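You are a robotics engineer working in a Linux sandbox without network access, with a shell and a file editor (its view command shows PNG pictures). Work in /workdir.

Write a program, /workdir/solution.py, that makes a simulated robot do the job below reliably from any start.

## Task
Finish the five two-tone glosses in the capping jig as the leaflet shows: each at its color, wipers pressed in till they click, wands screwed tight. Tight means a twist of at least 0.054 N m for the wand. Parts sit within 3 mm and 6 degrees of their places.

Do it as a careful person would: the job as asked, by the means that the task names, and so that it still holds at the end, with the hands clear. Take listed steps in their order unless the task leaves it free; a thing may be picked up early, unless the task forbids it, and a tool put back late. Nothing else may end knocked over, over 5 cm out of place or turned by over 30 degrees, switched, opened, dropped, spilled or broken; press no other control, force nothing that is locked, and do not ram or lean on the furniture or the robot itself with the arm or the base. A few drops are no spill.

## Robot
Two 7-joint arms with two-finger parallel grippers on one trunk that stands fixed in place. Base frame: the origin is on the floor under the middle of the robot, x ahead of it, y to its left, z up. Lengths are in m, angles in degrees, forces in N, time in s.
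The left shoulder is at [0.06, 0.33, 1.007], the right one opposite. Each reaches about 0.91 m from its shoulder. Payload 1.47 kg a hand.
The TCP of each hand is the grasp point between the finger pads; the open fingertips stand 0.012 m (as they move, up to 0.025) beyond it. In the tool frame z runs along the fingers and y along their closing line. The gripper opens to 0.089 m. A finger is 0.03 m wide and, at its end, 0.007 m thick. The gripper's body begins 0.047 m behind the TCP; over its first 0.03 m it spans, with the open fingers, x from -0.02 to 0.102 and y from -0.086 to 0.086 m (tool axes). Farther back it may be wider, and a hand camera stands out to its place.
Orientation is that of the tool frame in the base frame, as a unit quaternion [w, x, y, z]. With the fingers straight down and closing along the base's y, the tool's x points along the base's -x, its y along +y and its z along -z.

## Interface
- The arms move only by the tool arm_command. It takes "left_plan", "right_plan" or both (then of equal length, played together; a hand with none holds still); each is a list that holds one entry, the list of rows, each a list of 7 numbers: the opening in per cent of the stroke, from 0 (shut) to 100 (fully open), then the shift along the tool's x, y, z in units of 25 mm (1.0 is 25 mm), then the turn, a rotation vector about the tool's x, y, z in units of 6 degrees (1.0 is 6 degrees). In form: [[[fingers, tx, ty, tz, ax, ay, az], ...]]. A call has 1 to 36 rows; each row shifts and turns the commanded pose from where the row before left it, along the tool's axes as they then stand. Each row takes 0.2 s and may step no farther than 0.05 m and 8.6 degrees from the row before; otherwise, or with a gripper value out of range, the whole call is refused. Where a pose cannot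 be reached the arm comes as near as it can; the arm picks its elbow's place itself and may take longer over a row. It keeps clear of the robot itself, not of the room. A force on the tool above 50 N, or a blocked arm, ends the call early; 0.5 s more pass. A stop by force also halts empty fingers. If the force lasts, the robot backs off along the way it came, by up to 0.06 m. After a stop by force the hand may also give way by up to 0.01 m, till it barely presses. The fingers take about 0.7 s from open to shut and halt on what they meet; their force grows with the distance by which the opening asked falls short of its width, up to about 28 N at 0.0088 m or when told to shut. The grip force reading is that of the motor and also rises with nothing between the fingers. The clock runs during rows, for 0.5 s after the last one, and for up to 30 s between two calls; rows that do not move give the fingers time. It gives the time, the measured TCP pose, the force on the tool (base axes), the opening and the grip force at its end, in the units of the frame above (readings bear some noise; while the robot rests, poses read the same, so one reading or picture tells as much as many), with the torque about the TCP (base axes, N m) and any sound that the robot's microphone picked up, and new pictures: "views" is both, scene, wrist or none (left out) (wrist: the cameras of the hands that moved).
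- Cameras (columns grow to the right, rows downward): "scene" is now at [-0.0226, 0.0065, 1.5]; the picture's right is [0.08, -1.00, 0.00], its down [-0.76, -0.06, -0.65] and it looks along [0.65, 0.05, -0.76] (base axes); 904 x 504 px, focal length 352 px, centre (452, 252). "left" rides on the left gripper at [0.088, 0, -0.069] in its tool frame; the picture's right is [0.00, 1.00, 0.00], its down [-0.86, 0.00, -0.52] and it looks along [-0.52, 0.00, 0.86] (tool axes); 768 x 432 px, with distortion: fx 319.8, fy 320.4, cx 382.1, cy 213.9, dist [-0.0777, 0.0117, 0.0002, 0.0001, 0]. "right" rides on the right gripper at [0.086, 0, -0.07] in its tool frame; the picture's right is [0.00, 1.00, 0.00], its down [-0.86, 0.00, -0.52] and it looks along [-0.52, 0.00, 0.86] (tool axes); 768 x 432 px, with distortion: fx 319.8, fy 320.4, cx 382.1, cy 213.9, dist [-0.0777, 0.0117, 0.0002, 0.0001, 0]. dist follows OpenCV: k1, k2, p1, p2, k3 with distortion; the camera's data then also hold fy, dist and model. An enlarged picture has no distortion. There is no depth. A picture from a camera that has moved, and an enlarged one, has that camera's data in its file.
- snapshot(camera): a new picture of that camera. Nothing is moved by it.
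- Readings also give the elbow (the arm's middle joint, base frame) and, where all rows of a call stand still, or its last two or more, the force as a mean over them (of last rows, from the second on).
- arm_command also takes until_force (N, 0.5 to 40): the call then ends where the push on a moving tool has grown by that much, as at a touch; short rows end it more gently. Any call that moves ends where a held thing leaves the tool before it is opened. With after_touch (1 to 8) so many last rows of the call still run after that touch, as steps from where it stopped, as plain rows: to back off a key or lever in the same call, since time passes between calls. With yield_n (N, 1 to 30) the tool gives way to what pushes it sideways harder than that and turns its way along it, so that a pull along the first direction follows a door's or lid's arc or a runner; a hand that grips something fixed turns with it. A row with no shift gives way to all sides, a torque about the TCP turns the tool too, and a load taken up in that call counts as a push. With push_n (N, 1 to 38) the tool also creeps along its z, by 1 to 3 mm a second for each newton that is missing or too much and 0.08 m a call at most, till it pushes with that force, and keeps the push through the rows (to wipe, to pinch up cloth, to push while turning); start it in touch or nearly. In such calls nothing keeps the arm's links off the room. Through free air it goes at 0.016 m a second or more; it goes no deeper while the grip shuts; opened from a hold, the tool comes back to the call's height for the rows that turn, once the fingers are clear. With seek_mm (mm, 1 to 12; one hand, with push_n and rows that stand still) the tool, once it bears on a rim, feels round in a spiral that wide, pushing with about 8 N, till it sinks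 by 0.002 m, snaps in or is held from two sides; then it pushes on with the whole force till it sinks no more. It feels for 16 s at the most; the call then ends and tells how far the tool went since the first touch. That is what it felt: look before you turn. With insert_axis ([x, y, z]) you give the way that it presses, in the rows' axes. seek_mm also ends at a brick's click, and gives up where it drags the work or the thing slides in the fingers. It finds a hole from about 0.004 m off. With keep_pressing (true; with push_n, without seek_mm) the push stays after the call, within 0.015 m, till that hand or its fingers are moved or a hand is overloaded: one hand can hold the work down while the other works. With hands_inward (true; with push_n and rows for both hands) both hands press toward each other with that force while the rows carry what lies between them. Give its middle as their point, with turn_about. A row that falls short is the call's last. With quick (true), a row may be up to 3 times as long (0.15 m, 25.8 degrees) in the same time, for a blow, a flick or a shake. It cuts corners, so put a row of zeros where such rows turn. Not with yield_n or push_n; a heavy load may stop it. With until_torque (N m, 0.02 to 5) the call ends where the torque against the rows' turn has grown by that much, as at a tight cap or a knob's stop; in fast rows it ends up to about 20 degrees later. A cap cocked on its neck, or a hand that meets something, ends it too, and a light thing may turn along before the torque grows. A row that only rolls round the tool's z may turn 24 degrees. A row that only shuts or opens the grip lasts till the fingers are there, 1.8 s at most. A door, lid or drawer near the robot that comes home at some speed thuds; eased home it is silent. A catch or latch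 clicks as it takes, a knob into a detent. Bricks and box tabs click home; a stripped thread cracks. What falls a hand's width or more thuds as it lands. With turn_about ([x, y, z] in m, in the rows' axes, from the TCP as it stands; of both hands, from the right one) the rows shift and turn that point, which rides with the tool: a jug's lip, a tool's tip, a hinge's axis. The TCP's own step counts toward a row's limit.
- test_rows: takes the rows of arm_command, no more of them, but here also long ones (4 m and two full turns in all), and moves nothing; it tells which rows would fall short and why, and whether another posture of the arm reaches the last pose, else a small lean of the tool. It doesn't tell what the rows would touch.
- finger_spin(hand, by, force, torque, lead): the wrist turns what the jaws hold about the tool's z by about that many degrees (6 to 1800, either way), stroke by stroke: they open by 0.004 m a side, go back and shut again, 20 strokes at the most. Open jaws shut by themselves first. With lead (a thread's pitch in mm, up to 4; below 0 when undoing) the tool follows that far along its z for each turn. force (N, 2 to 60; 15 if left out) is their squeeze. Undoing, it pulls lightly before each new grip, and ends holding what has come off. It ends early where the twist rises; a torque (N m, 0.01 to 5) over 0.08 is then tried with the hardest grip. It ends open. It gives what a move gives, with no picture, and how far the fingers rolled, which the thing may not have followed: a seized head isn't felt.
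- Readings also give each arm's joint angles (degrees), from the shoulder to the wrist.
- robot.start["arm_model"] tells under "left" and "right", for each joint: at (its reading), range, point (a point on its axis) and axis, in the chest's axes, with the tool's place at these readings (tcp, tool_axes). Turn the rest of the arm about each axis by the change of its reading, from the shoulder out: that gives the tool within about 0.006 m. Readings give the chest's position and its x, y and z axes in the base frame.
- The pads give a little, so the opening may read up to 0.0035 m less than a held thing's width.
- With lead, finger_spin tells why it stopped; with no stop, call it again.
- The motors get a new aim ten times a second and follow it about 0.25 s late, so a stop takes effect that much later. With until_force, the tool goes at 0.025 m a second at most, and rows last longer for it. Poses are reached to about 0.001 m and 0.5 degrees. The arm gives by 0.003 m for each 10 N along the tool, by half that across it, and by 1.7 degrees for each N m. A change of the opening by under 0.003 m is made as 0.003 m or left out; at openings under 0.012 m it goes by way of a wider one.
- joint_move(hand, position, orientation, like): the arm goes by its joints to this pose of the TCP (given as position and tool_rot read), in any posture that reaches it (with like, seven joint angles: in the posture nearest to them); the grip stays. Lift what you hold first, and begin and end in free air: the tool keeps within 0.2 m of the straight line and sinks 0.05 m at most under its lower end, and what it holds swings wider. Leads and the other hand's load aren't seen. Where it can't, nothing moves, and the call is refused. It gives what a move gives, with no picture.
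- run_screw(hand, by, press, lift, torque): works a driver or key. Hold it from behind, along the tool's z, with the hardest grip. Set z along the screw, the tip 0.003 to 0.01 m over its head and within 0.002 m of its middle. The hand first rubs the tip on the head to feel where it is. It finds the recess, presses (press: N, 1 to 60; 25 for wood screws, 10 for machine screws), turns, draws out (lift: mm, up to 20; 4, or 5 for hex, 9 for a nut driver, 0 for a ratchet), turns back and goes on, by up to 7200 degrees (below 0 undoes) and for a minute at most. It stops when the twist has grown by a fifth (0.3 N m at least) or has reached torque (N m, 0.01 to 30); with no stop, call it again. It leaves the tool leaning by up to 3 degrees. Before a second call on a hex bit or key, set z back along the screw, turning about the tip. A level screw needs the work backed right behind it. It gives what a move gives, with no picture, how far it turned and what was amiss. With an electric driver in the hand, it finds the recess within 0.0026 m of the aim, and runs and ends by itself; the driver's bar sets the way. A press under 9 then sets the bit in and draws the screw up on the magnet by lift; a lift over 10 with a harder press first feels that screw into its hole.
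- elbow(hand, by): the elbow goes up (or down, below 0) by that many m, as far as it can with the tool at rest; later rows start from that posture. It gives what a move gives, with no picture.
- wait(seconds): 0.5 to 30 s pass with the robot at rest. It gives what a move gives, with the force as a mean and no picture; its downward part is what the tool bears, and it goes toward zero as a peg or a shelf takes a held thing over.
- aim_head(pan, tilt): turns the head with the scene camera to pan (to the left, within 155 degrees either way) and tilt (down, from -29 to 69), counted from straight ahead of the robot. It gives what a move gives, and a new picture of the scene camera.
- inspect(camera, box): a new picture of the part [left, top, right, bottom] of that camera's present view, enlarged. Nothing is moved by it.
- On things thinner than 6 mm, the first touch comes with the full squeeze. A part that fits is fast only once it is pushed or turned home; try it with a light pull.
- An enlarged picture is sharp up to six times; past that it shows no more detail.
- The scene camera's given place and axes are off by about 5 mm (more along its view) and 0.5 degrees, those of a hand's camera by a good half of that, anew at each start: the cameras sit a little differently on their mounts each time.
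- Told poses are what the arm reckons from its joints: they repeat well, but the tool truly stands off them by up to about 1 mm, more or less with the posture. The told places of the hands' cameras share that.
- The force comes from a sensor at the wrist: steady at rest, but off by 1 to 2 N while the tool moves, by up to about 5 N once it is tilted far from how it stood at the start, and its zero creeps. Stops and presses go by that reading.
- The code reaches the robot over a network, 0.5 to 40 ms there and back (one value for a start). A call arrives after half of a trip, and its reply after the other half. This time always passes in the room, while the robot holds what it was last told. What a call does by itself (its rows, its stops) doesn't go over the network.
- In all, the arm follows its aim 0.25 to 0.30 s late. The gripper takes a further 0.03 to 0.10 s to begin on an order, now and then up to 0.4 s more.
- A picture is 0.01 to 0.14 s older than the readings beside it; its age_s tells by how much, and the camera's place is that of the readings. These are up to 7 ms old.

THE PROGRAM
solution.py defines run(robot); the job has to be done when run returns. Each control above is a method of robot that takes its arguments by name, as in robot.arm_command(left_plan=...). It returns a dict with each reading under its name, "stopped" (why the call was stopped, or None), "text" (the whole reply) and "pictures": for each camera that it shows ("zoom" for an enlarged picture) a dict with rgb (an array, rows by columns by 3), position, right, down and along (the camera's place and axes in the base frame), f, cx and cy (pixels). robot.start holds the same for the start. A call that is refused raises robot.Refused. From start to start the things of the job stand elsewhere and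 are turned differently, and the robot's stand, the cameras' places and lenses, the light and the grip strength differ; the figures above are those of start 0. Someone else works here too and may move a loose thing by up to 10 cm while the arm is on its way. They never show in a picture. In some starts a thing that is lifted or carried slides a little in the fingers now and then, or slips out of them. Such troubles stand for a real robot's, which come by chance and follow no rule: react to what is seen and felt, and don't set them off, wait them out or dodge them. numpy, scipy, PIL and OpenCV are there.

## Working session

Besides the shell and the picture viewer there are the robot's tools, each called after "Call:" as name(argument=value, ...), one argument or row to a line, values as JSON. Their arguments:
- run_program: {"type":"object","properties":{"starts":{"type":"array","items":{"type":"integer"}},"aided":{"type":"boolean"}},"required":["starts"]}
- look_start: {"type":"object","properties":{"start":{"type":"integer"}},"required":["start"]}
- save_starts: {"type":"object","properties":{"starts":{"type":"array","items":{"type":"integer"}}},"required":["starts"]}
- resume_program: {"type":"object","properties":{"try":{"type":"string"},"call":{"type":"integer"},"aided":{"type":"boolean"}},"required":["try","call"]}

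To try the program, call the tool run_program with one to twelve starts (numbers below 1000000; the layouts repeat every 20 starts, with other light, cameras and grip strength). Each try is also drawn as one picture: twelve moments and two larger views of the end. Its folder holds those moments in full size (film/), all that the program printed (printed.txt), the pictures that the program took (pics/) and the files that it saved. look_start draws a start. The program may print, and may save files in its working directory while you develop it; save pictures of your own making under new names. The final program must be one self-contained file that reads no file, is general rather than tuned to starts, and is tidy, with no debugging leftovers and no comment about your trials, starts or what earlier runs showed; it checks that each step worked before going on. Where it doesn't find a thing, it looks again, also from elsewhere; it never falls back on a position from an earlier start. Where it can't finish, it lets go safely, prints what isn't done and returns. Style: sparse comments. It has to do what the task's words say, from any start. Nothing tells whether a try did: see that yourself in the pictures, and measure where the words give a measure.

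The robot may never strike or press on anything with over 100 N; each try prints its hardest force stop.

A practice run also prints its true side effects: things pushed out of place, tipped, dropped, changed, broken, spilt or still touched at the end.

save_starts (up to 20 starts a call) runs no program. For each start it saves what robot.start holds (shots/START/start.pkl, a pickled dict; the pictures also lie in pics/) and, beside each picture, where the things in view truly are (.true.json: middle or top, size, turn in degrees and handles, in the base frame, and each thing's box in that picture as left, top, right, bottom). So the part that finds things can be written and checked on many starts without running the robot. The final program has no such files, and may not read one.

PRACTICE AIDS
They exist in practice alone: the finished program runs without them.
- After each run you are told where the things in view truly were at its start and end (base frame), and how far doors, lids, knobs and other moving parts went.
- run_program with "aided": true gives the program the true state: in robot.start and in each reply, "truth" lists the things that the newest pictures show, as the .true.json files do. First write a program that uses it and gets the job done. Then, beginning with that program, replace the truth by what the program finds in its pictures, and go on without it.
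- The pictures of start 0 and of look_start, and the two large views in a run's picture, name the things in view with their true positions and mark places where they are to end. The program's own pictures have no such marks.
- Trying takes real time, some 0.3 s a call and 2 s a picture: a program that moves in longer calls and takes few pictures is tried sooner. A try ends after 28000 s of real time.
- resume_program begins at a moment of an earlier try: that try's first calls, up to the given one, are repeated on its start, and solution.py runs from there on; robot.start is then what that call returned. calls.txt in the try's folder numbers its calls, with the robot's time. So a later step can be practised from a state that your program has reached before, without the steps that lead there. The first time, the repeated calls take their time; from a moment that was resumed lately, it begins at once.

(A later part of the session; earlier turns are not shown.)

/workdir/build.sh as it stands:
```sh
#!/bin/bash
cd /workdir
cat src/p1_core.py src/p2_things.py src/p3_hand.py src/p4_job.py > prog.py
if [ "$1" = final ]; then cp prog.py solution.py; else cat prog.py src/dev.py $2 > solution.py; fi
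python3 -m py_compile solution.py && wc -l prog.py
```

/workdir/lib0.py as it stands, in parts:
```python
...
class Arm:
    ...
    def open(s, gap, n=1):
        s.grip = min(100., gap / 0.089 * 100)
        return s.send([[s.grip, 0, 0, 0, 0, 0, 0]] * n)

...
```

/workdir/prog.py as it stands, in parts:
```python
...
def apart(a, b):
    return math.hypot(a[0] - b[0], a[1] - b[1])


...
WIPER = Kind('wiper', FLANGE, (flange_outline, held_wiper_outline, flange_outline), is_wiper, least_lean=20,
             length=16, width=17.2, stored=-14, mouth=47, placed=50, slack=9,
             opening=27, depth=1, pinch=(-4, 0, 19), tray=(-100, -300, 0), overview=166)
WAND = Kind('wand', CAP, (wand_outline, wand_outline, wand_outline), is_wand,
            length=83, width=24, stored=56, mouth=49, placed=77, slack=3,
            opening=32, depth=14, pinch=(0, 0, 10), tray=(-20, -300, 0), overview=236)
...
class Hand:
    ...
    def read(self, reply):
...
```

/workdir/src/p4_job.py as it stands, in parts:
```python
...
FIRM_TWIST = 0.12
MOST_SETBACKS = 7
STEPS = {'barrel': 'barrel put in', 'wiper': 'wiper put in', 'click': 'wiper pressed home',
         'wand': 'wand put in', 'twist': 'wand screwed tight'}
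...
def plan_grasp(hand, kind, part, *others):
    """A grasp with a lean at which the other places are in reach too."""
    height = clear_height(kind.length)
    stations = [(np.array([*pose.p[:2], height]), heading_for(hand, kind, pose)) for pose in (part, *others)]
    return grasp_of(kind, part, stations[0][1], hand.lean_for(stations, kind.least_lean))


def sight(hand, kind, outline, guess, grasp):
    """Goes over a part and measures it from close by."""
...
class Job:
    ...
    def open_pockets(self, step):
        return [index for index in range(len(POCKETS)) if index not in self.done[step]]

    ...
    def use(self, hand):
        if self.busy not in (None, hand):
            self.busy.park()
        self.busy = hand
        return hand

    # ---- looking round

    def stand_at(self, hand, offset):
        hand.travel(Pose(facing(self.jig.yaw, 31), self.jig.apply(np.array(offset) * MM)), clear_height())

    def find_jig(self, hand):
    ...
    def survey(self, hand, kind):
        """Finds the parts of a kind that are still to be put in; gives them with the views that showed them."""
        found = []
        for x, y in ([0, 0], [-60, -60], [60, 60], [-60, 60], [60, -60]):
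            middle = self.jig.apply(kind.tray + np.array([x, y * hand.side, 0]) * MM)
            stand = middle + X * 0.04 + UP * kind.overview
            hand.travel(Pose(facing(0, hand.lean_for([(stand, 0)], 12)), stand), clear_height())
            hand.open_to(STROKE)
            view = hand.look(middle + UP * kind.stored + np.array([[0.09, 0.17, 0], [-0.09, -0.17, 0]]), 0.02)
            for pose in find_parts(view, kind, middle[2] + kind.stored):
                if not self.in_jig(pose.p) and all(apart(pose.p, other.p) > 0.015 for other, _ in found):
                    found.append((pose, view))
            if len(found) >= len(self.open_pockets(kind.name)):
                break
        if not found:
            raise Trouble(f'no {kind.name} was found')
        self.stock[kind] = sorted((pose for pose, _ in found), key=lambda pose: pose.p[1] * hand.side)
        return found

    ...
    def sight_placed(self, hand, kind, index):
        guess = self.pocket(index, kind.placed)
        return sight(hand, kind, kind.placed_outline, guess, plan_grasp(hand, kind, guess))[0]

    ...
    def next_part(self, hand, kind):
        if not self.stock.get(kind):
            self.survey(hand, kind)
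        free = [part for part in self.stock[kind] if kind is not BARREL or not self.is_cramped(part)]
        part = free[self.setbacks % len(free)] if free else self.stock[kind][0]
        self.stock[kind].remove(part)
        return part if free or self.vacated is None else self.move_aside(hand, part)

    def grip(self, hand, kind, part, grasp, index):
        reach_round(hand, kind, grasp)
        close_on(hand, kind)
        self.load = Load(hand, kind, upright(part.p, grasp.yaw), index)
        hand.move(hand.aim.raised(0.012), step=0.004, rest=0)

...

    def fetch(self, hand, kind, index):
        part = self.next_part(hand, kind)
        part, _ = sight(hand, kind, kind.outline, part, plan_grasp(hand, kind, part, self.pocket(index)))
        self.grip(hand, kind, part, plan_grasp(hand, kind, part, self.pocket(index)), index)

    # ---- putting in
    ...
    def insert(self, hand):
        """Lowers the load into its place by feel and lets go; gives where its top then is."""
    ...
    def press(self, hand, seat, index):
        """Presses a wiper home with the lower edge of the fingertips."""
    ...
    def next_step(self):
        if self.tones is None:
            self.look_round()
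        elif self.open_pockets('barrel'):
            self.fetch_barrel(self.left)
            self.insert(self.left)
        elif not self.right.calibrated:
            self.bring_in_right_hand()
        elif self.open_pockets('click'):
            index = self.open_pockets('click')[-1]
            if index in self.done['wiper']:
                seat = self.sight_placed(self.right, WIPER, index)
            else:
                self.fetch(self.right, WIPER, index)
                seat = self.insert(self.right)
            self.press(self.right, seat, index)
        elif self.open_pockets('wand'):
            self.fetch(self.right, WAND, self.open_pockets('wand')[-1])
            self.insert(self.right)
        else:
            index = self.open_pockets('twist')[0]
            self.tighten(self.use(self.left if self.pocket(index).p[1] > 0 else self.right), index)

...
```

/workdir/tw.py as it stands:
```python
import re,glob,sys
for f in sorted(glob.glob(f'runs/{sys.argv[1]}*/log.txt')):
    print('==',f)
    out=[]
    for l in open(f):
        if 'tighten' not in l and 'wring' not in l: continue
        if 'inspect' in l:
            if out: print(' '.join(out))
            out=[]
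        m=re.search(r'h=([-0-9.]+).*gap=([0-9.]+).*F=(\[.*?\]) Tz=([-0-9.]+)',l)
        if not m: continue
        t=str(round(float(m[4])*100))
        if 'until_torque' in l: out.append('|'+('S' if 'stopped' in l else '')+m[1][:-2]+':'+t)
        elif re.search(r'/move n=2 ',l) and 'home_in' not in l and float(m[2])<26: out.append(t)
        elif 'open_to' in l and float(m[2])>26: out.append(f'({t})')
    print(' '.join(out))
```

```bash
cd /workdir && for r in 017_start59 017_start73 017_start54 017_start46; do echo == $r; cat runs/$r/printed.txt; awk '$1 ~ /^[0-9]+$/ {w=($2 ~ /^t=/)?$4:$3; split(w,a,"/"); c[a[1]]++} END{for(k in c) printf "%s:%d ",k,c[k]; print ""}' runs/$r/log.txt; done; python3 tw.py 017 | head -80
```

```text
== 017_start59
real 2094 cpu 24
insert:120 calibrate:2 next_part:6 fetch_barrel:32 finish:1 tighten:391 press:30 sight_placed:5 bring_in_right_hand:8 read_jig:1 move_aside:5 get_ready:2 use:3 fetch:70 look_round:17 grip:16 
== 017_start73
real 1888 cpu 25
insert:120 calibrate:2 next_part:6 fetch_barrel:32 finish:1 tighten:295 press:30 sight_placed:5 bring_in_right_hand:8 read_jig:1 move_aside:5 get_ready:2 use:3 fetch:70 look_round:17 grip:16 
== 017_start54
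real 1703 cpu 24
insert:120 calibrate:2 next_part:6 fetch_barrel:32 finish:1 tighten:206 press:30 sight_placed:5 bring_in_right_hand:8 read_jig:1 move_aside:5 get_ready:2 use:3 fetch:70 look_round:17 grip:16 
== 017_start46
real 1709 cpu 24
insert:127 calibrate:2 next_part:6 fetch_barrel:32 finish:1 tighten:198 press:30 sight_placed:5 bring_in_right_hand:8 read_jig:1 move_aside:5 get_ready:2 use:3 fetch:70 look_round:17 grip:16 
== runs/017_start40/log.txt
|-43:-1 (-2) |-43:0 (-1) |-43:-1 (-2) |S-8:-7 (-2) -1 -1 -1 5 6 6 7 6 7 6 8 7 8 7 8 7 9 38 (-2) (1)
|-100:2 (0) |-100:2 (0) |-100:1 (0) |S-62:-4 (0) 0 0 1 6 7 7 8 8 9 9 9 9 9 9 9 8 9 9 20 (0)
|-96:0 (1) |-96:1 (0) |-96:2 (0) |S-61:-6 (0) 0 0 0 1 7 8 10 9 8 10 8 10 9 10 9 10 30 (0)
|-91:2 (1) |-91:1 (1) |-92:0 (0) |S-55:0 (0) 0 5 5 7 6 7 7 8 7 9 7 10 9 9 8 10 9 10 9 18 (1)
|-87:1 (1) |-87:2 (1) |-87:2 (0) |S-55:-1 (1) 0 0 0 5 8 8 9 9 9 8 9 8 10 8 15 (1)
== runs/017_start41/log.txt
|-39:0 (0) |-39:1 (0) |-39:-1 (1) |S-7:-8 (0) 0 0 0 8 7 10 9 10 11 10 10 8 10 8 22 (0) (0)
|-96:1 (-1) |-96:0 (0) |-96:0 (0) |S-62:-2 (0) 0 -1 7 6 8 6 8 8 8 8 10 7 9 9 9 8 27 (-1)
|-91:1 (0) |-92:0 (-1) |-92:1 (0) |S-57:-7 (-1) 0 -1 0 6 7 8 6 8 8 7 9 9 9 9 8 9 21 (-1)
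|-87:-1 (0) |-87:-1 (-1) |-87:0 (-1) |S-52:-1 (-1) -1 0 4 5 5 6 5 6 5 7 6 8 9 9 9 8 9 9 8 9 20 (-1)
|-83:0 (-1) |-83:0 (-1) |-83:0 (-1) |S-42:-3 (-2) -1 -1 -1 4 3 4 4 5 4 6 5 6 7 8 7 8 8 9 8 9 9 9 8 18 (-2)
== runs/017_start42/log.txt
|-50:1 (-1) |-51:0 (0) |-51:1 (-2) |S-12:-6 (0) -1 -2 6 5 6 6 7 6 7 7 9 7 8 7 9 7 8 7 28 (-1)
|-45:-1 (-1) |-46:-1 (-2) |-46:0 (-2) |S-11:-8 (-2) -1 -2 -1 4 7 7 8 7 9 7 7 6 8 9 8 13 (-2)
|-41:1 (-2) |-41:0 (-2) |-41:0 (-1) |S-7:-6 (-1) -1 -1 4 6 6 7 8 8 8 9 9 8 7 8 17 (-2) (1)
|-102:2 (1) |-102:2 (1) |-102:2 (2) |S-63:-3 (1) 1 2 1 7 6 6 6 8 6 7 6 10 8 10 11 10 11 11 11 11 9 37 (0)
|-98:2 (1) |-98:1 (0) |-98:1 (-1) |S-60:0 (1) 0 4 5 6 6 7 7 8 8 8 9 9 9 11 8 11 11 12 10 11 19 (1)
== runs/017_start43/log.txt
|-49:-2 (-1) |-49:-2 (-1) |-49:-2 (-1) |S-20:-9 (-1) 0 4 7 7 9 8 8 7 8 10 14 (-2)
|-45:0 (-1) |-45:0 (-2) |-45:0 (-2) |S-18:-7 (-1) 0 -1 5 8 8 9 8 9 8 10 16 (0) (-1)
|-73:-1 (0) |-73:-1 (0) |-73:0 (0) |-72:2 (0) |-72:1 (0) |S-65:0 (1) 0 3 9 10 10 10 10 10 10 10 25 (0)
|-94:-2 (0) |-94:-2 (0) |-94:0 (0) |S-57:0 (-1) 0 4 4 4 5 6 6 6 5 7 7 7 8 9 8 9 8 8 9 7 25 (0)
|-90:-1 (0) |-90:-2 (-1) |-90:0 (-1) |S-54:-7 (-1) 0 0 -1 5 5 6 6 7 6 8 7 8 7 9 8 9 8 9 9 10 20 (-1)
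== runs/017_start45/log.txt
|-50:2 (0) |-50:1 (1) |-50:1 (1) |S-13:-4 (0) 0 1 0 6 5 7 7 8 7 9 8 9 9 10 9 11 10 9 11 10 21 (0)
|-46:2 (0) |-45:1 (-1) |-46:1 (0) |S-8:-5 (0) 1 1 2 7 7 6 8 9 9 8 9 10 10 10 10 11 10 10 20 (0)
|-41:2 (0) |-41:2 (0) |-41:2 (0) |S-3:-4 (0) 0 0 0 4 5 6 5 7 7 9 7 10 8 10 11 10 9 10 10 18 (0)
|-37:2 (0) |-37:2 (0) |-37:1 (0) |S3:-4 (0) 0 1 3 6 4 6 6 7 7 8 7 9 9 9 10 10 10 10 11 10 11 11 24 (0) (-2)
|-98:-1 (-1) |-98:-1 (-2) |-98:-1 (-2) |S-67:-10 (-2) -2 -2 -2 5 7 5 8 6 8 7 8 7 9 19 (-2)
== runs/017_start46/log.txt
(-1)
|-96:1 (0) |-96:2 (-1) |-96:0 (-1) |S-60:-3 (1) 1 0 0 5 7 7 8 8 8 9 8 9 10 9 10 10 9 10 24 (0)
|-92:0 (0) |-92:0 (1) |-92:2 (0) |S-58:-6 (0) 0 0 0 6 8 6 8 7 9 9 9 10 10 10 10 10 24 (0)
|-87:1 (0) |-87:1 (0) |-87:1 (0) |S-56:-6 (0) 0 0 0 7 8 9 9 10 10 10 9 10 9 10 23 (0)
|-83:1 (1) |-82:2 (0) |-83:2 (0) |S-43:-4 (1) 0 0 4 5 5 6 6 7 7 9 8 9 8 10 9 10 9 10 8 9 17 (0)
|-78:2 (0) |-78:1 (0) |-78:2 (0) |S-44:0 (0) 0 3 8 8 8 9 9 10 10 11 11 11 9 11 15 (1)
== runs/017_start47/log.txt
|-49:1 (0) |-49:0 (0) |-48:0 (0) |S-8:-4 (0) -1 0 -1 3 5 5 6 5 6 6 7 6 8 7 9 8 10 10 9 8 9 9 26 (-1)
|-43:0 (0) |-43:0 (0) |-43:1 (-1) |S-7:-6 (0) -1 -1 -1 5 6 5 7 7 8 7 9 7 9 8 10 7 9 8 10 18 (-1)
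|-39:1 (0) |-39:1 (-1) |-39:-1 (0) |S-3:-4 (0) 0 0 -1 6 5 7 7 8 7 8 9 9 10 9 9 9 9 11 18 (0)
|-34:0 (0) |-34:0 (-1) |-34:-3 (0) |S11:-2 (0) 0 0 0 2 3 2 4 3 5 4 6 5 7 5 7 6 8 8 9 7 9 9 10 10 9 9 16 (0) (1)
|-101:2 (0) |-101:3 (0) |-100:2 (1) |S-65:0 (1) 1 4 7 7 8 8 7 9 8 10 9 11 10 10 10 10 11 10 20 (2)
== runs/017_start49/log.txt
|-39:0 (-1) |-40:-1 (-2) |-40:0 (-2) |S-6:-6 (-1) -2 -1 -2 7 7 7 5 7 7 7 7 8 8 11 (-2) (1)
|-96:2 (1) |-96:3 (1) |-96:2 (1) |S-64:-2 (1) 2 2 1 4 9 11 9 11 9 11 9 10 10 11 35 (1)
|-92:2 (0) |-92:2 (1) |-92:2 (0) |S-58:-3 (2) 1 1 1 8 8 10 10 12 11 11 9 10 9 10 10 42 (1)
|-87:2 (2) |-87:0 (1) |-88:1 (1) |S-52:1 (2) 0 0 1 7 7 8 8 9 8 10 8 11 10 11 10 10 10 11 26 (1)
|-83:2 (2) |-83:1 (1) |-83:3 (1) |S-47:-5 (1) 1 0 0 5 8 7 9 7 10 9 10 8 10 9 10 10 11 10 10 27 (2)
== runs/017_start52/log.txt

== runs/017_start54/log.txt
|-16:2 (0) |-16:1 (0) |-16:0 (0) |-16:2 (1) |-16:1 (0) |S-6:-6 (0) 2 2 8 10 9 11 11 10 11 11 11 10 19 (1) (3)
|-94:4 (2) |-95:4 (3) |-94:4 (3) |S-61:-3 (3) 3 3 3 6 10 12 11 12 11 13 12 13 13 13 13 27 (3)
|-90:4 (3) |-90:5 (3) |-90:3 (3) |S-55:3 (3) 3 4 9 9 9 11 10 12 11 12 13 13 12 14 14 13 13 14 12 28 (4)
|-86:5 (4) |-86:5 (3) |-86:5 (4) |S-50:-3 (4) 4 4 4 11 11 11 12 12 13 14 13 14 13 14 14 13 13 14 21 (4)
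|-82:5 (4) |-82:6 (4) |-82:3 (4) |S-47:-3 (4) 4 4 4 11 11 11 12 11 13 13 15 14 14 14 14 14 14 23 (4)
== runs/017_start59/log.txt
|-26:-2 (-1) |-25:0 (-1) |-26:0 (0) |-26:0 (0) |-26:-2 (-1) |S-12:-1 (0) -2 2 6 5 6 6 7 8 8 7 8 9 8 9 7 14 (-1)
|S24:-3 (-2) -2 -2 -1 -1 0 -2 0 -2 -2 -2 -1 (-2) |-22:-2 (-1) |-22:0 (-2) |S58:-3 (-3) -4 -2 -2 -1 0 -2 -1 0 -1 -1 -1 (-2) |S7:-3 (-2) -2 -1 -1 -1 -1 -2 -2 -2 0 -2 -2 (-3) |-21:-1 (-3) |-21:-3 (-3) |-22:-2 (-2) |S46:-10 (-3) -2 -2 -3 4 5 7 5 7 7 5 8 5 13 (-3)
|-18:-6 (-4) |-18:-6 (-5) |-18:-4 (-6) |-18:-6 (-5) |-18:-5 (-5) |S-15:-7 (-5) -4 -4 1 5 5 18 (-5) (-4)
|S-15:-6 (-5) -5 -3 -3 -4 -3 -4 -4 -4 -5 -4 -4 (-5) |-68:-3 (-4) |S-41:-5 (-5) -5 -5 -4 -3 -4 -4 -3 -4 -2 -3 -2 -4 (-4) |S-33:-4 (-4) -5 -4 -3 -4 -3 -3 -4 -4 -4 -4 -3 (-4) |S-34:-5 (-5) -4 -4 -4 -3 -4 -5 -5 -5 -4 -4 -5 (-5) |S8:-4 (-5) -5 -5 -5 -3 -3 -4 -3 -4 -3 -4 -4 (-5) |S-14:-5 (-6) -4 -5 -5 -5 -5 -5 -4 -5 -5 -5 -5 (-5) |-68:-4 (-5) |-68:-5 (-6) |S-10:-4 (-5) -5 -4 -4 -4 -4 -4 -5 -4 -3 -4 -4 (-6) |S-38:-6 (-6) -5 -5 -1 2 3 5 3 4 4 5 5 3 5 3 5 5 16 (-5)
|-64:-4 (-5) |-64:-4 (-5) |-64:-4 (-4) |-64:-4 (-4) |-64:-4 (-4) |S-42:-7 (-5) -5 -5 -3 -1 -1 0 0 1 0 0 1 1 1 1 3 2 4 3 5 6 5 6 3 5 4 5 22 (-4)
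== runs/017_start73/log.txt
|-22:1 (1) |-22:0 (1) |S10:-2 (-1) -1 -1 0 0 1 0 1 2 2 3 1 (0) |-22:2 (0) |S4:-3 (-2) -2 -3 -3 -3 -3 -2 -4 -3 -3 -3 -3 (-3) |-22:-3 (0) |S38:-3 (-3) -3 -2 1 -1 2 2 2 3 3 4 5 6 6 4 5 8 7 8 6 7 9 (-2)
|-18:1 (1) |-18:1 (2) |-18:1 (1) |-18:0 (-1) |-18:-2 (1) |S-3:-6 (0) -3 -4 -5 1 3 3 3 3 1 3 4 5 6 4 5 3 6 18 (-5) (0)
|-67:1 (0) |-67:1 (0) |-67:2 (1) |-67:1 (0) |S-6:0 (1) 0 2 1 1 2 2 2 2 2 1 1 (1) |-68:3 (1) |S-51:0 (0) 2 6 8 8 7 8 9 9 10 11 10 12 12 12 11 11 11 10 12 13 (1)
|-63:2 (0) |-64:2 (1) |-64:1 (1) |-64:1 (1) |-64:1 (0) |S-53:-2 (1) 1 1 1 7 9 9 11 10 11 10 11 10 11 11 25 (2)
|-60:3 (1) |-60:1 (1) |-60:0 (1) |-60:2 (0) |-60:2 (0) |S-42:-4 (1) 1 1 3 7 7 8 7 7 9 9 10 9 10 10 9 10 9 10 9 21 (1)
```

```bash
cd /workdir && cp -r src src_017 && python3 - <<'E'
p='src/p4_job.py'
s=open(p).read()
s=s.replace('''MOST_SETBACKS = 7
''','''EASY_REACH = 0.8
MOST_SETBACKS = 7
''')
s=s.replace('''        self.busy = hand
        return hand
''','''        self.busy = hand
        return hand

    def hand_for(self, *places):
        """Wipers and wands stand on the right; the left hand only takes those that spare the right one a stretch."""
        left, right = (max(apart(hand.shoulder, place.p) for place in places) for hand in (self.left, self.right))
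        return self.use(self.left if right > max(left, EASY_REACH) else self.right)
''')
s=s.replace('''        found = []
        for x, y in ([0, 0], [-60, -60]''','''        self.use(hand)
        found = []
        for x, y in ([0, 0], [-60, -60]''')
s=s.replace('''    def fetch(self, hand, kind, index):
        part = self.next_part(hand, kind)
        part, _ = sight(hand, kind, kind.outline, part, plan_grasp(hand, kind, part, self.pocket(index)))
        self.grip(hand, kind, part, plan_grasp(hand, kind, part, self.pocket(index)), index)
''','''    def fetch(self, kind, index):
        part, pocket = self.next_part(self.right, kind), self.pocket(index)
        hand = self.hand_for(part, pocket)
        part, _ = sight(hand, kind, kind.outline, part, plan_grasp(hand, kind, part, pocket))
        self.grip(hand, kind, part, plan_grasp(hand, kind, part, pocket), index)
        return hand
''')
s=s.replace('''                seat = self.sight_placed(self.right, WIPER, index)
            else:
                self.fetch(self.right, WIPER, index)
                seat = self.insert(self.right)
            self.press(self.right, seat, index)
        elif self.open_pockets('wand'):
            self.fetch(self.right, WAND, self.open_pockets('wand')[-1])
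            self.insert(self.right)
''','''                seat = self.sight_placed(self.hand_for(self.pocket(index)), WIPER, index)
            else:
                seat = self.insert(self.fetch(WIPER, index))
            self.press(self.busy, seat, index)
        elif self.open_pockets('wand'):
            self.insert(self.fetch(WAND, self.open_pockets('wand')[-1]))
''')
open(p,'w').write(s)
E
./build.sh dev; python3 fake.py; awk 'length>120' prog.py; sed -n 1,12p runs/017_start52/calls.txt | cut -c1-200; grep -n "^ *1[01][0-9]" runs/017_start52/calls.txt | cut -c1-150 | sed -n 8,22p
```

```text
1048 prog.py
undefined set()
unused {'__matmul__', 'run', '__init__'} set()
unknown attrs {'__dict__'}
1 2.0 s arm_command
2 4.3 s arm_command
3 6.4 s arm_command
4 8.4 s arm_command
5 10.7 s arm_command
6 12.8 s arm_command
7 16.4 s arm_command
8 16.4 s snapshot
9 19.9 s arm_command
10 21.6 s arm_command
11 21.6 s inspect
12 21.6 s inspect
107:107 174.8 s arm_command
108:108 175.8 s arm_command
109:109 180.3 s arm_command
110:110 185.0 s arm_command
111:111 186.8 s arm_command
112:112 186.8 s inspect
113:113 186.8 s inspect
114:114 189.0 s arm_command
115:115 189.0 s inspect
116:116 191.1 s arm_command
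117:117 191.2 s inspect
118:118 191.7 s inspect
119:119 195.2 s arm_command
```

Call:
run_program(
  starts=[52,72,66,74,93,79],
  aided=true,
)

```text
start 52: the program ran to its end; ended at 992 s after 617 calls; force stops 0; side effects: none; picture: runs/018_start52/film.png
truly, at the start (base frame, m): glitter gloss barrel middle [0.658, 0.394, 0.799], turned -89.0 degrees; glitter gloss barrel middle [0.672, 0.303, 0.799], turned -85.0 degrees; glitter gloss barrel middle [0.643, 0.484, 0.799], turned -81.0 degrees; glitter gloss barrel middle [0.641, 0.344, 0.799], turned -77.0 degrees; glitter gloss barrel middle [0.627, 0.435, 0.799], turned -73.0 degrees; wiper middle [0.619, -0.121, 0.772], turned -95.0 degrees; wand middle [0.698, -0.128, 0.809], turned -95.0 degrees; wiper middle [0.615, -0.167, 0.772], turned -95.0 degrees; wand middle [0.695, -0.173, 0.809], turned -95.0 degrees; wiper middle [0.611, -0.213, 0.772], turned -95.0 degrees; wand middle [0.691, -0.219, 0.809], turned -95.0 degrees; wiper middle [0.607, -0.259, 0.772], turned -95.0 degrees; wand middle [0.687, -0.265, 0.809], turned -95.0 degrees; wiper middle [0.604, -0.305, 0.772], turned -95.0 degrees; wand middle [0.683, -0.311, 0.809], turned -95.0 degrees; capping leaflet middle [0.637, 0.759, 0.893], turned -90.0 degrees
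truly, at the end (base frame, m): glitter gloss barrel middle [0.725, 0.2, 0.805], turned -92.0 degrees; glitter gloss barrel middle [0.725, 0.15, 0.805], turned -91.0 degrees; glitter gloss barrel middle [0.725, 0.1, 0.805], turned -92.0 degrees; glitter gloss barrel middle [0.725, 0.05, 0.805], turned -92.0 degrees; glitter gloss barrel middle [0.725, 0.0, 0.805], turned -92.0 degrees; wiper middle [0.725, 0.2, 0.835], turned -70.0 degrees; wand middle [0.725, 0.2, 0.825], turned 108.0 degrees; wiper middle [0.725, 0.15, 0.835], turned -68.0 degrees; wand middle [0.725, 0.15, 0.825], turned 108.0 degrees; wiper middle [0.725, 0.1, 0.835], turned -75.0 degrees; wand middle [0.725, 0.1, 0.825], turned 107.0 degrees; wiper middle [0.725, 0.05, 0.835], turned -82.0 degrees; wand middle [0.725, 0.05, 0.825], turned 107.0 degrees; wiper middle [0.725, 0.0, 0.835], turned -76.0 degrees; wand middle [0.725, 0.0, 0.825], turned 108.0 degrees; filled tube tray middle [0.646, 0.392, 0.766], turned -81.0 degrees
real 1276 cpu 36

start 72: the program ran to its end; ended at 968 s after 571 calls; force stops 0; side effects: none; picture: runs/018_start72/film.png
truly, at the start (base frame, m): glitter gloss barrel middle [0.658, 0.394, 0.799], turned -89.0 degrees; glitter gloss barrel middle [0.672, 0.303, 0.799], turned -85.0 degrees; glitter gloss barrel middle [0.643, 0.484, 0.799], turned -81.0 degrees; glitter gloss barrel middle [0.641, 0.344, 0.799], turned -77.0 degrees; glitter gloss barrel middle [0.627, 0.435, 0.799], turned -73.0 degrees; wiper middle [0.619, -0.121, 0.772], turned -95.0 degrees; wand middle [0.698, -0.128, 0.809], turned -95.0 degrees; wiper middle [0.615, -0.167, 0.772], turned -95.0 degrees; wand middle [0.695, -0.173, 0.809], turned -95.0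 degrees; wiper middle [0.611, -0.213, 0.772], turned -95.0 degrees; wand middle [0.691, -0.219, 0.809], turned -95.0 degrees; wiper middle [0.607, -0.259, 0.772], turned -95.0 degrees; wand middle [0.687, -0.265, 0.809], turned -95.0 degrees; wiper middle [0.604, -0.305, 0.772], turned -95.0 degrees; wand middle [0.683, -0.311, 0.809], turned -95.0 degrees
truly, at the end (base frame, m): glitter gloss barrel middle [0.725, 0.2, 0.805], turned -92.0 degrees; glitter gloss barrel middle [0.725, 0.15, 0.805], turned -91.0 degrees; glitter gloss barrel middle [0.725, 0.1, 0.805], turned -92.0 degrees; glitter gloss barrel middle [0.725, 0.05, 0.805], turned -91.0 degrees; glitter gloss barrel middle [0.725, 0.0, 0.805], turned -92.0 degrees; wiper middle [0.725, 0.2, 0.835], turned -69.0 degrees; wand middle [0.725, 0.2, 0.825], turned 108.0 degrees; wiper middle [0.725, 0.15, 0.835], turned -69.0 degrees; wand middle [0.725, 0.15, 0.825], turned 108.0 degrees; wiper middle [0.725, 0.1, 0.835], turned -76.0 degrees; wand middle [0.725, 0.1, 0.825], turned 107.0 degrees; wiper middle [0.725, 0.05, 0.835], turned -83.0 degrees; wand middle [0.725, 0.05, 0.825], turned 107.0 degrees; wiper middle [0.725, 0.0, 0.835], turned -84.0 degrees; wand middle [0.725, 0.0, 0.825], turned 117.0 degrees; filled tube tray middle [0.646, 0.392, 0.766], turned -81.0 degrees
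real 1212 cpu 37

start 66: the program ran to its end; ended at 905 s after 524 calls; force stops 0; side effects: none; picture: runs/018_start66/film.png
truly, at the start (base frame, m): glitter gloss barrel middle [0.548, 0.441, 0.799], turned -108.0 degrees; glitter gloss barrel middle [0.532, 0.35, 0.799], turned -104.0 degrees; glitter gloss barrel middle [0.564, 0.532, 0.799], turned -100.0 degrees; glitter gloss barrel middle [0.516, 0.4, 0.799], turned -96.0 degrees; glitter gloss barrel middle [0.532, 0.49, 0.799], turned -92.0 degrees; wiper middle [0.531, -0.068, 0.772], turned -90.0 degrees; wand middle [0.611, -0.069, 0.809], turned -90.0 degrees; wiper middle [0.531, -0.114, 0.772], turned -90.0 degrees; wand middle [0.611, -0.115, 0.809], turned -90.0 degrees; wiper middle [0.531, -0.16, 0.772], turned -90.0 degrees; wand middle [0.611, -0.161, 0.809], turned -90.0 degrees; wiper middle [0.53, -0.206, 0.772], turned -90.0 degrees; wand middle [0.61, -0.207, 0.809], turned -90.0 degrees; wiper middle [0.53, -0.252, 0.772], turned -90.0 degrees; wand middle [0.61, -0.253, 0.809], turned -90.0 degrees; mini spatula middle [0.73, -0.507, 0.763], turned -95.0 degrees
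truly, at the end (base frame, m): glitter gloss barrel middle [0.625, 0.25, 0.805], turned -92.0 degrees; glitter gloss barrel middle [0.625, 0.2, 0.805], turned -92.0 degrees; glitter gloss barrel middle [0.625, 0.15, 0.805], turned -92.0 degrees; glitter gloss barrel middle [0.625, 0.1, 0.805], turned -92.0 degrees; glitter gloss barrel middle [0.625, 0.05, 0.805], turned -92.0 degrees; wiper middle [0.625, 0.25, 0.835], turned -57.0 degrees; wand middle [0.625, 0.25, 0.825], turned 116.0 degrees; wiper middle [0.625, 0.2, 0.835], turned -66.0 degrees; wand middle [0.625, 0.2, 0.825], turned 110.0 degrees; wiper middle [0.625, 0.15, 0.835], turned -68.0 degrees; wand middle [0.625, 0.15, 0.825], turned 111.0 degrees; wiper middle [0.625, 0.1, 0.835], turned -74.0 degrees; wand middle [0.625, 0.1, 0.825], turned 111.0 degrees; wiper middle [0.625, 0.05, 0.835], turned -74.0 degrees; wand middle [0.625, 0.05, 0.825], turned 116.0 degrees; filled tube tray middle [0.536, 0.443, 0.766], turned -100.0 degrees
real 1132 cpu 35

start 74: the program ran to its end; ended at 885 s after 524 calls; force stops 0; side effects: none; picture: runs/018_start74/film.png
truly, at the start (base frame, m): glitter gloss barrel middle [0.631, 0.391, 0.799], turned -85.0 degrees; glitter gloss barrel middle [0.652, 0.302, 0.799], turned -81.0 degrees; glitter gloss barrel middle [0.61, 0.481, 0.799], turned -77.0 degrees; glitter gloss barrel middle [0.618, 0.341, 0.799], turned -73.0 degrees; glitter gloss barrel middle [0.597, 0.43, 0.799], turned -69.0 degrees; wiper middle [0.574, -0.115, 0.772], turned -82.0 degrees; wand middle [0.653, -0.104, 0.809], turned -82.0 degrees; wiper middle [0.58, -0.16, 0.772], turned -82.0 degrees; wand middle [0.659, -0.15, 0.809], turned -82.0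 degrees; wiper middle [0.586, -0.206, 0.772], turned -82.0 degrees; wand middle [0.665, -0.195, 0.809], turned -82.0 degrees; wiper middle [0.592, -0.251, 0.772], turned -82.0 degrees; wand middle [0.672, -0.241, 0.809], turned -82.0 degrees; wiper middle [0.598, -0.297, 0.772], turned -82.0 degrees; wand middle [0.678, -0.286, 0.809], turned -82.0 degrees; capping jig middle [0.675, 0.1, 0.777], turned -90.0 degrees
truly, at the end (base frame, m): glitter gloss barrel middle [0.675, 0.2, 0.805], turned -92.0 degrees; glitter gloss barrel middle [0.675, 0.15, 0.805], turned -92.0 degrees; glitter gloss barrel middle [0.675, 0.1, 0.805], turned -92.0 degrees; glitter gloss barrel middle [0.675, 0.05, 0.805], turned -92.0 degrees; glitter gloss barrel middle [0.675, 0.0, 0.805], turned -91.0 degrees; wiper middle [0.675, 0.2, 0.835], turned -48.0 degrees; wand middle [0.675, 0.2, 0.825], turned 120.0 degrees; wiper middle [0.675, 0.15, 0.835], turned -72.0 degrees; wand middle [0.675, 0.15, 0.825], turned 117.0 degrees; wiper middle [0.675, 0.1, 0.835], turned -70.0 degrees; wand middle [0.675, 0.1, 0.825], turned 118.0 degrees; wiper middle [0.675, 0.05, 0.835], turned -61.0 degrees; wand middle [0.675, 0.05, 0.825], turned 119.0 degrees; wiper middle [0.675, 0.0, 0.835], turned -56.0 degrees; wand middle [0.675, 0.0, 0.825], turned 121.0 degrees; filled tube tray middle [0.619, 0.388, 0.766], turned -77.0 degrees
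real 1103 cpu 36

start 93: the program ran to its end; ended at 1061 s after 695 calls; force stops 0; side effects: none; picture: runs/018_start93/film.png
truly, at the start (base frame, m): glitter gloss barrel middle [0.705, 0.347, 0.799], turned -95.0 degrees; glitter gloss barrel middle [0.71, 0.255, 0.799], turned -91.0 degrees; glitter gloss barrel middle [0.699, 0.439, 0.799], turned -87.0 degrees; glitter gloss barrel middle [0.683, 0.3, 0.799], turned -83.0 degrees; glitter gloss barrel middle [0.678, 0.391, 0.799], turned -79.0 degrees; wiper middle [0.638, -0.169, 0.772], turned -87.0 degrees; wand middle [0.717, -0.165, 0.809], turned -87.0 degrees; wiper middle [0.64, -0.215, 0.772], turned -87.0 degrees; wand middle [0.72, -0.211, 0.809], turned -87.0 degrees; wiper middle [0.642, -0.261, 0.772], turned -87.0 degrees; wand middle [0.722, -0.257, 0.809], turned -87.0 degrees; wiper middle [0.644, -0.307, 0.772], turned -87.0 degrees; wand middle [0.724, -0.303, 0.809], turned -87.0 degrees; wand middle [0.726, -0.349, 0.809], turned -87.0 degrees; capping leaflet middle [0.664, 0.71, 0.893], turned -89.0 degrees
truly, at the end (base frame, m): glitter gloss barrel middle [0.725, 0.15, 0.805], turned -92.0 degrees; glitter gloss barrel middle [0.725, 0.1, 0.805], turned -91.0 degrees; glitter gloss barrel middle [0.725, 0.05, 0.805], turned -92.0 degrees; glitter gloss barrel middle [0.725, 0.0, 0.805], turned -92.0 degrees; glitter gloss barrel middle [0.725, -0.05, 0.805], turned -92.0 degrees; wiper middle [0.725, 0.15, 0.835], turned -58.0 degrees; wand middle [0.725, 0.15, 0.825], turned 113.0 degrees; wiper middle [0.725, 0.1, 0.835], turned -88.0 degrees; wand middle [0.725, 0.1, 0.825], turned 114.0 degrees; wiper middle [0.725, 0.05, 0.835],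 turned -70.0 degrees; wand middle [0.725, 0.05, 0.825], turned 114.0 degrees; wiper middle [0.725, 0.0, 0.835], turned -66.0 degrees; wand middle [0.725, 0.0, 0.825], turned 128.0 degrees; wiper middle [0.725, -0.05, 0.835], turned -61.0 degrees; wand middle [0.725, -0.05, 0.825], turned 116.0 degrees
real 1362 cpu 38

start 79: the program ran to its end; ended at 970 s after 582 calls; force stops 0; side effects: none; picture: runs/018_start79/film.png
truly, at the start (base frame, m): glitter gloss barrel middle [0.717, 0.286, 0.799], turned -94.0 degrees; glitter gloss barrel middle [0.723, 0.195, 0.799], turned -90.0 degrees; glitter gloss barrel middle [0.711, 0.378, 0.799], turned -86.0 degrees; glitter gloss barrel middle [0.696, 0.239, 0.799], turned -82.0 degrees; glitter gloss barrel middle [0.69, 0.331, 0.799], turned -78.0 degrees; wiper middle [0.601, -0.183, 0.772], turned -91.0 degrees; wand middle [0.681, -0.184, 0.809], turned -91.0 degrees; wiper middle [0.6, -0.229, 0.772], turned -91.0 degrees; wand middle [0.68, -0.23, 0.809], turned -91.0 degrees; wiper middle [0.599, -0.275, 0.772], turned -91.0 degrees; wand middle [0.679, -0.276, 0.809], turned -91.0 degrees; wiper middle [0.599, -0.321, 0.772], turned -91.0 degrees; wand middle [0.679, -0.322, 0.809], turned -91.0 degrees; wiper middle [0.598, -0.367, 0.772], turned -91.0 degrees; wand middle [0.678, -0.368, 0.809], turned -91.0 degrees; capping leaflet middle [0.642, 0.654, 0.893], turned -89.0 degrees
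truly, at the end (base frame, m): glitter gloss barrel middle [0.725, 0.1, 0.805], turned -92.0 degrees; glitter gloss barrel middle [0.725, 0.05, 0.805], turned -92.0 degrees; glitter gloss barrel middle [0.725, 0.0, 0.805], turned -92.0 degrees; glitter gloss barrel middle [0.725, -0.05, 0.805], turned -91.0 degrees; glitter gloss barrel middle [0.725, -0.1, 0.805], turned -91.0 degrees; wiper middle [0.725, 0.1, 0.835], turned -77.0 degrees; wand middle [0.725, 0.1, 0.825], turned 107.0 degrees; wiper middle [0.725, 0.05, 0.835], turned -81.0 degrees; wand middle [0.725, 0.05, 0.825], turned 108.0 degrees; wiper middle [0.725, 0.0, 0.835], turned -79.0 degrees; wand middle [0.725, 0.0, 0.825], turned 106.0 degrees; wiper middle [0.725, -0.05, 0.835], turned -72.0 degrees; wand middle [0.725, -0.05, 0.825], turned 110.0 degrees; wiper middle [0.725, -0.1, 0.835], turned -50.0 degrees; wand middle [0.725, -0.1, 0.825], turned 110.0 degrees; wand tray middle [0.645, -0.275, 0.787], turned -91.0 degrees
real 1170 cpu 37
```

View /workdir/runs/018_start72/film.png

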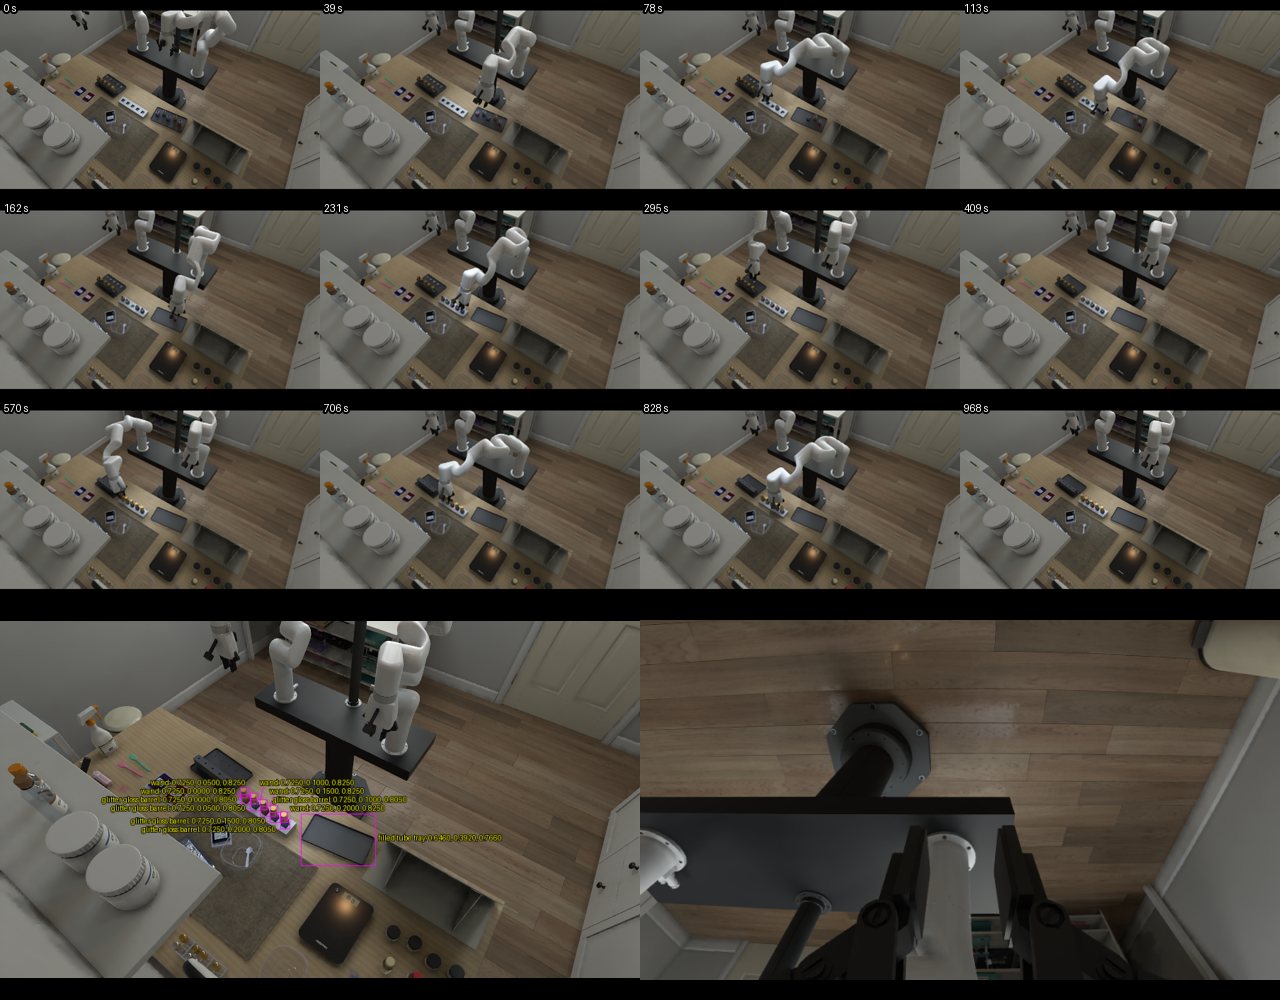

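```bash
cd /workdir; python3 tw.py 018 | cut -c1-420; for r in runs/018*; do echo == $r;  awk '$1 ~ /^[0-9]+$/ {w=($2 ~ /^t=/)?$4:$3; split(w,a,"/"); c[a[1]]++} END{for(k in c) printf "%s:%d ",k,c[k]; print ""}' $r/log.txt; done
```

```text
== runs/018_start52/log.txt
|-18:-1 (0) |-18:0 (-1) |-18:-3 (-1) |-18:-1 (-2) |-18:1 (-2) |S-18:7 (0) 0 7 6 7 19 (-2)
|-67:3 (3) |S-48:1 (1) 2 1 2 2 1 1 2 2 2 2 2 (2) |S-7:0 (0) 0 1 2 2 3 2 3 2 3 3 3 3 3 3 3 3 3 3 4 2 (3) |-67:3 (3) |S-54:2 (3) 1 1 3 2 2 1 3 2 3 3 3 (2) |-67:2 (4) |S-36:3 (3) 4 3 3 3 3 3 3 4 4 3 3 (3) |S-16:-3 (3) 2 2 3 7 9 7 8 8 9 8 8 11 9 10 11 11 12 11 11 12 19 (3)
|-64:2 (2) |-64:3 (2) |-64:3 (2) |-64:4 (2) |-63:4 (3) |S-46:2 (2) 3 5 6 8 8 8 9 9 9 9 10 10 10 11 11 11 11 11 11 9 16 (1)
|-60:2 (2) |-60:1 (2) |-59:3 (2) |-59:1 (1) |-60:1 (1) |S-44:0 (1) 1 1 6 8 7 8 8 8 10 9 10 10 11 11 10 11 10 12 11 19 (2)
|-81:0 (1) |-81:2 (1) |-81:2 (1) |S-49:-6 (2) 1 1 2 8 9 9 10 10 11 9 10 10 11 26 (1)
== runs/018_start66/log.txt
|-96:2 (0) |-96:2 (1) |-97:1 (1) |S-60:0 (0) 1 2 6 7 8 7 8 8 9 8 10 11 10 11 11 12 (1)
|-92:2 (1) |-92:1 (0) |-92:0 (2) |S-60:-6 (0) 0 8 8 9 8 10 10 11 10 11 10 10 9 20 (1)
|-87:2 (1) |-87:1 (1) |-87:2 (2) |S-54:-5 (1) 1 0 1 7 8 8 9 10 10 9 11 10 11 11 10 11 10 23 (1)
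|-83:2 (1) |-83:2 (1) |-83:0 (1) |S-44:0 (1) 1 1 5 6 6 7 7 7 8 9 9 8 10 9 11 9 11 9 11 10 10 33 (0)
|-78:3 (1) |-78:2 (1) |-78:2 (0) |S-39:-4 (1) 2 4 6 6 7 8 9 8 9 8 10 6 12 10 12 10 11 10 12 11 28 (1)
== runs/018_start72/log.txt
|-18:2 (2) |-18:1 (1) |-18:0 (1) |-18:1 (0) |S1:1 (2) -3 -2 -1 -2 -1 -3 -3 -2 -1 -2 -1 (-3) |S-18:3 (1) -5 -1 0 1 1 2 2 2 3 3 5 4 5 5 7 (-3)
|-67:-1 (1) |-68:1 (0) |-68:0 (1) |-67:0 (0) |-68:1 (0) |S-48:-1 (-1) -2 0 2 2 3 2 4 3 3 3 5 5 5 5 7 7 7 6 7 7 7 6 10 (-2)
|-63:-1 (0) |-63:0 (0) |-64:0 (0) |-64:1 (0) |-63:0 (0) |S-54:-2 (0) -1 -1 -1 1 8 7 9 8 8 9 9 9 8 22 (-1)
|-60:1 (1) |-60:-1 (0) |-59:0 (0) |-59:1 (0) |-60:2 (1) |S-43:-6 (0) 0 3 5 6 5 7 7 7 8 9 8 8 10 9 10 8 11 10 11 10 20 (1)
|-81:1 (1) |-81:2 (2) |-81:2 (0) |S-48:1 (1) 1 2 1 8 7 10 9 10 10 11 10 11 10 11 10 19 (1)
== runs/018_start74/log.txt
|-73:1 (0) |-73:0 (0) |-73:-1 (1) |-73:0 (1) |-73:2 (1) |S-58:2 (1) 3 6 7 6 7 7 9 9 9 8 10 10 10 10 10 10 9 19 (0)
|-94:1 (0) |-94:1 (0) |-94:2 (0) |S-62:-1 (0) 0 0 8 9 8 9 9 10 10 10 10 9 10 40 (0)
|-90:2 (0) |-90:1 (1) |-90:2 (1) |S-58:-1 (0) 1 0 4 9 9 10 10 11 10 11 10 10 10 22 (0)
|-86:-1 (1) |-86:0 (1) |-86:1 (0) |S-50:-6 (0) 0 1 0 6 6 6 7 8 9 8 10 9 10 8 10 8 10 9 20 (1)
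|-82:0 (0) |-81:0 (0) |-81:1 (1) |S-47:-5 (0) 1 0 1 3 7 8 8 9 9 9 8 10 10 10 11 10 12 (1)
== runs/018_start79/log.txt
|-25:-4 (-2) |-25:-2 (-3) |-26:-3 (-3) |-25:-3 (-3) |-26:-2 (-3) |S-11:-9 (-3) -2 -2 2 4 5 6 6 7 7 7 7 7 8 7 7 9 9 18 (-2)
|-22:-2 (-4) |S39:-3 (-2) -2 -2 -2 -2 -1 -1 0 -1 -3 -1 -1 (-2) |-22:-3 (-2) |-22:-2 (-2) |-22:-2 (-2) |-22:-2 (-2) |S-3:-7 (-2) -2 -2 2 4 3 5 4 5 5 6 5 7 8 7 8 9 9 9 7 9 7 20 (0)
|-18:-2 (-1) |-18:-3 (-1) |-18:-2 (-1) |-18:-2 (0) |-18:-2 (-2) |S-10:-6 (0) -1 -1 1 7 8 8 9 8 8 8 8 26 (-2) (2)
|-68:3 (3) |-67:2 (2) |-68:3 (2) |-68:4 (2) |-68:3 (3) |S-48:-2 (3) 1 2 2 3 6 8 8 8 8 10 9 10 11 10 11 11 12 11 12 11 10 34 (2)
|-64:3 (2) |-64:2 (2) |-64:2 (2) |-63:2 (2) |-64:3 (1) |S-49:2 (2) 2 7 8 8 9 8 9 9 11 10 12 11 11 12 12 12 11 15 (2)
== runs/018_start93/log.txt
|-21:2 (2) |-22:3 (1) |-22:1 (3) |-22:2 (3) |-22:1 (1) |S32:3 (2) 2 3 3 4 2 3 2 2 4 3 4 (2) |S-3:4 (3) 3 7 8 6 9 9 9 10 10 11 10 10 11 11 13 11 12 12 11 12 22 (1)
|-18:2 (2) |-18:2 (1) |-18:2 (2) |-18:1 (2) |-19:1 (1) |S-8:4 (3) 3 7 8 7 9 10 8 11 8 10 12 11 10 11 19 (1) (-3)
|S-3:-2 (-1) -2 -1 -3 -3 -2 -1 -2 -2 -2 -2 -1 (-1) |-67:0 (-2) |-67:-2 (-3) |S11:-4 (-3) -3 -2 -2 -1 -1 -1 -2 -1 -2 -2 -1 (-2) |S-26:-2 (-2) -2 -1 -1 -2 -1 -1 0 -1 0 -2 -1 (-2) |-67:-2 (-2) |-67:-3 (-1) |S-26:-2 (-2) -1 -3 -1 -2 -1 -2 0 -1 -2 -2 -2 (-1) |-67:-1 (0) |S-34:-2 (-1) -1 -1 -1 -2 -1 -1 -2 0 0 -1 1 (-1) |S9:-9 (-3) -3 -3 0 3 4 5 3 6 6 6 5 5 8 6 8 11 (-2)
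|S0:-2 (-2) -1 -2 -3 -2 -1 -2 -2 -2 -1 -1 -1 (-1) |-64:0 (-2) |-64:-1 (0) |-64:-3 (-2) |-64:-2 (-2) |-63:-1 (0) |S-46:-2 (-1) -3 -2 -2 4 4 5 3 5 3 6 5 7 7 8 7 7 7 7 7 8 19 (-3)
|-59:-1 (-1) |S24:-3 (-2) -2 -3 -2 -1 -1 -1 -1 -2 -2 -2 -2 (-2) |-60:-1 (-1) |-60:-2 (-2) |-60:-1 (-2) |-60:-1 (-2) |S-46:-8 (-2) -2 2 3 4 4 5 5 6 6 7 7 8 6 7 6 7 7 18 (-2)
== runs/018_start52
insert:120 calibrate:2 next_part:6 fetch_barrel:32 finish:1 tighten:294 press:30 sight_placed:5 bring_in_right_hand:8 read_jig:1 move_aside:5 get_ready:2 use:7 fetch:71 look_round:17 grip:16 
== runs/018_start66
insert:120 calibrate:2 next_part:6 fetch_barrel:32 finish:1 tighten:201 press:30 sight_placed:5 bring_in_right_hand:8 read_jig:1 move_aside:5 get_ready:2 use:7 fetch:71 look_round:17 grip:16 
== runs/018_start72
insert:120 calibrate:2 next_part:6 fetch_barrel:32 finish:1 tighten:248 press:30 sight_placed:5 bring_in_right_hand:8 read_jig:1 move_aside:5 get_ready:2 use:7 fetch:71 look_round:17 grip:16 
== runs/018_start74
insert:120 calibrate:2 next_part:6 fetch_barrel:32 finish:1 tighten:201 press:30 sight_placed:5 bring_in_right_hand:8 read_jig:1 move_aside:5 get_ready:2 use:7 fetch:71 look_round:17 grip:16 
== runs/018_start79
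insert:120 calibrate:2 next_part:6 fetch_barrel:32 finish:1 tighten:264 press:30 sight_placed:5 bring_in_right_hand:8 read_jig:1 move_aside:5 get_ready:2 use:3 fetch:70 look_round:17 grip:16 
== runs/018_start93
insert:120 calibrate:2 next_part:6 fetch_barrel:32 finish:1 tighten:375 press:30 sight_placed:5 bring_in_right_hand:8 read_jig:1 move_aside:5 get_ready:2 use:5 fetch:70 look_round:17 grip:16 
```

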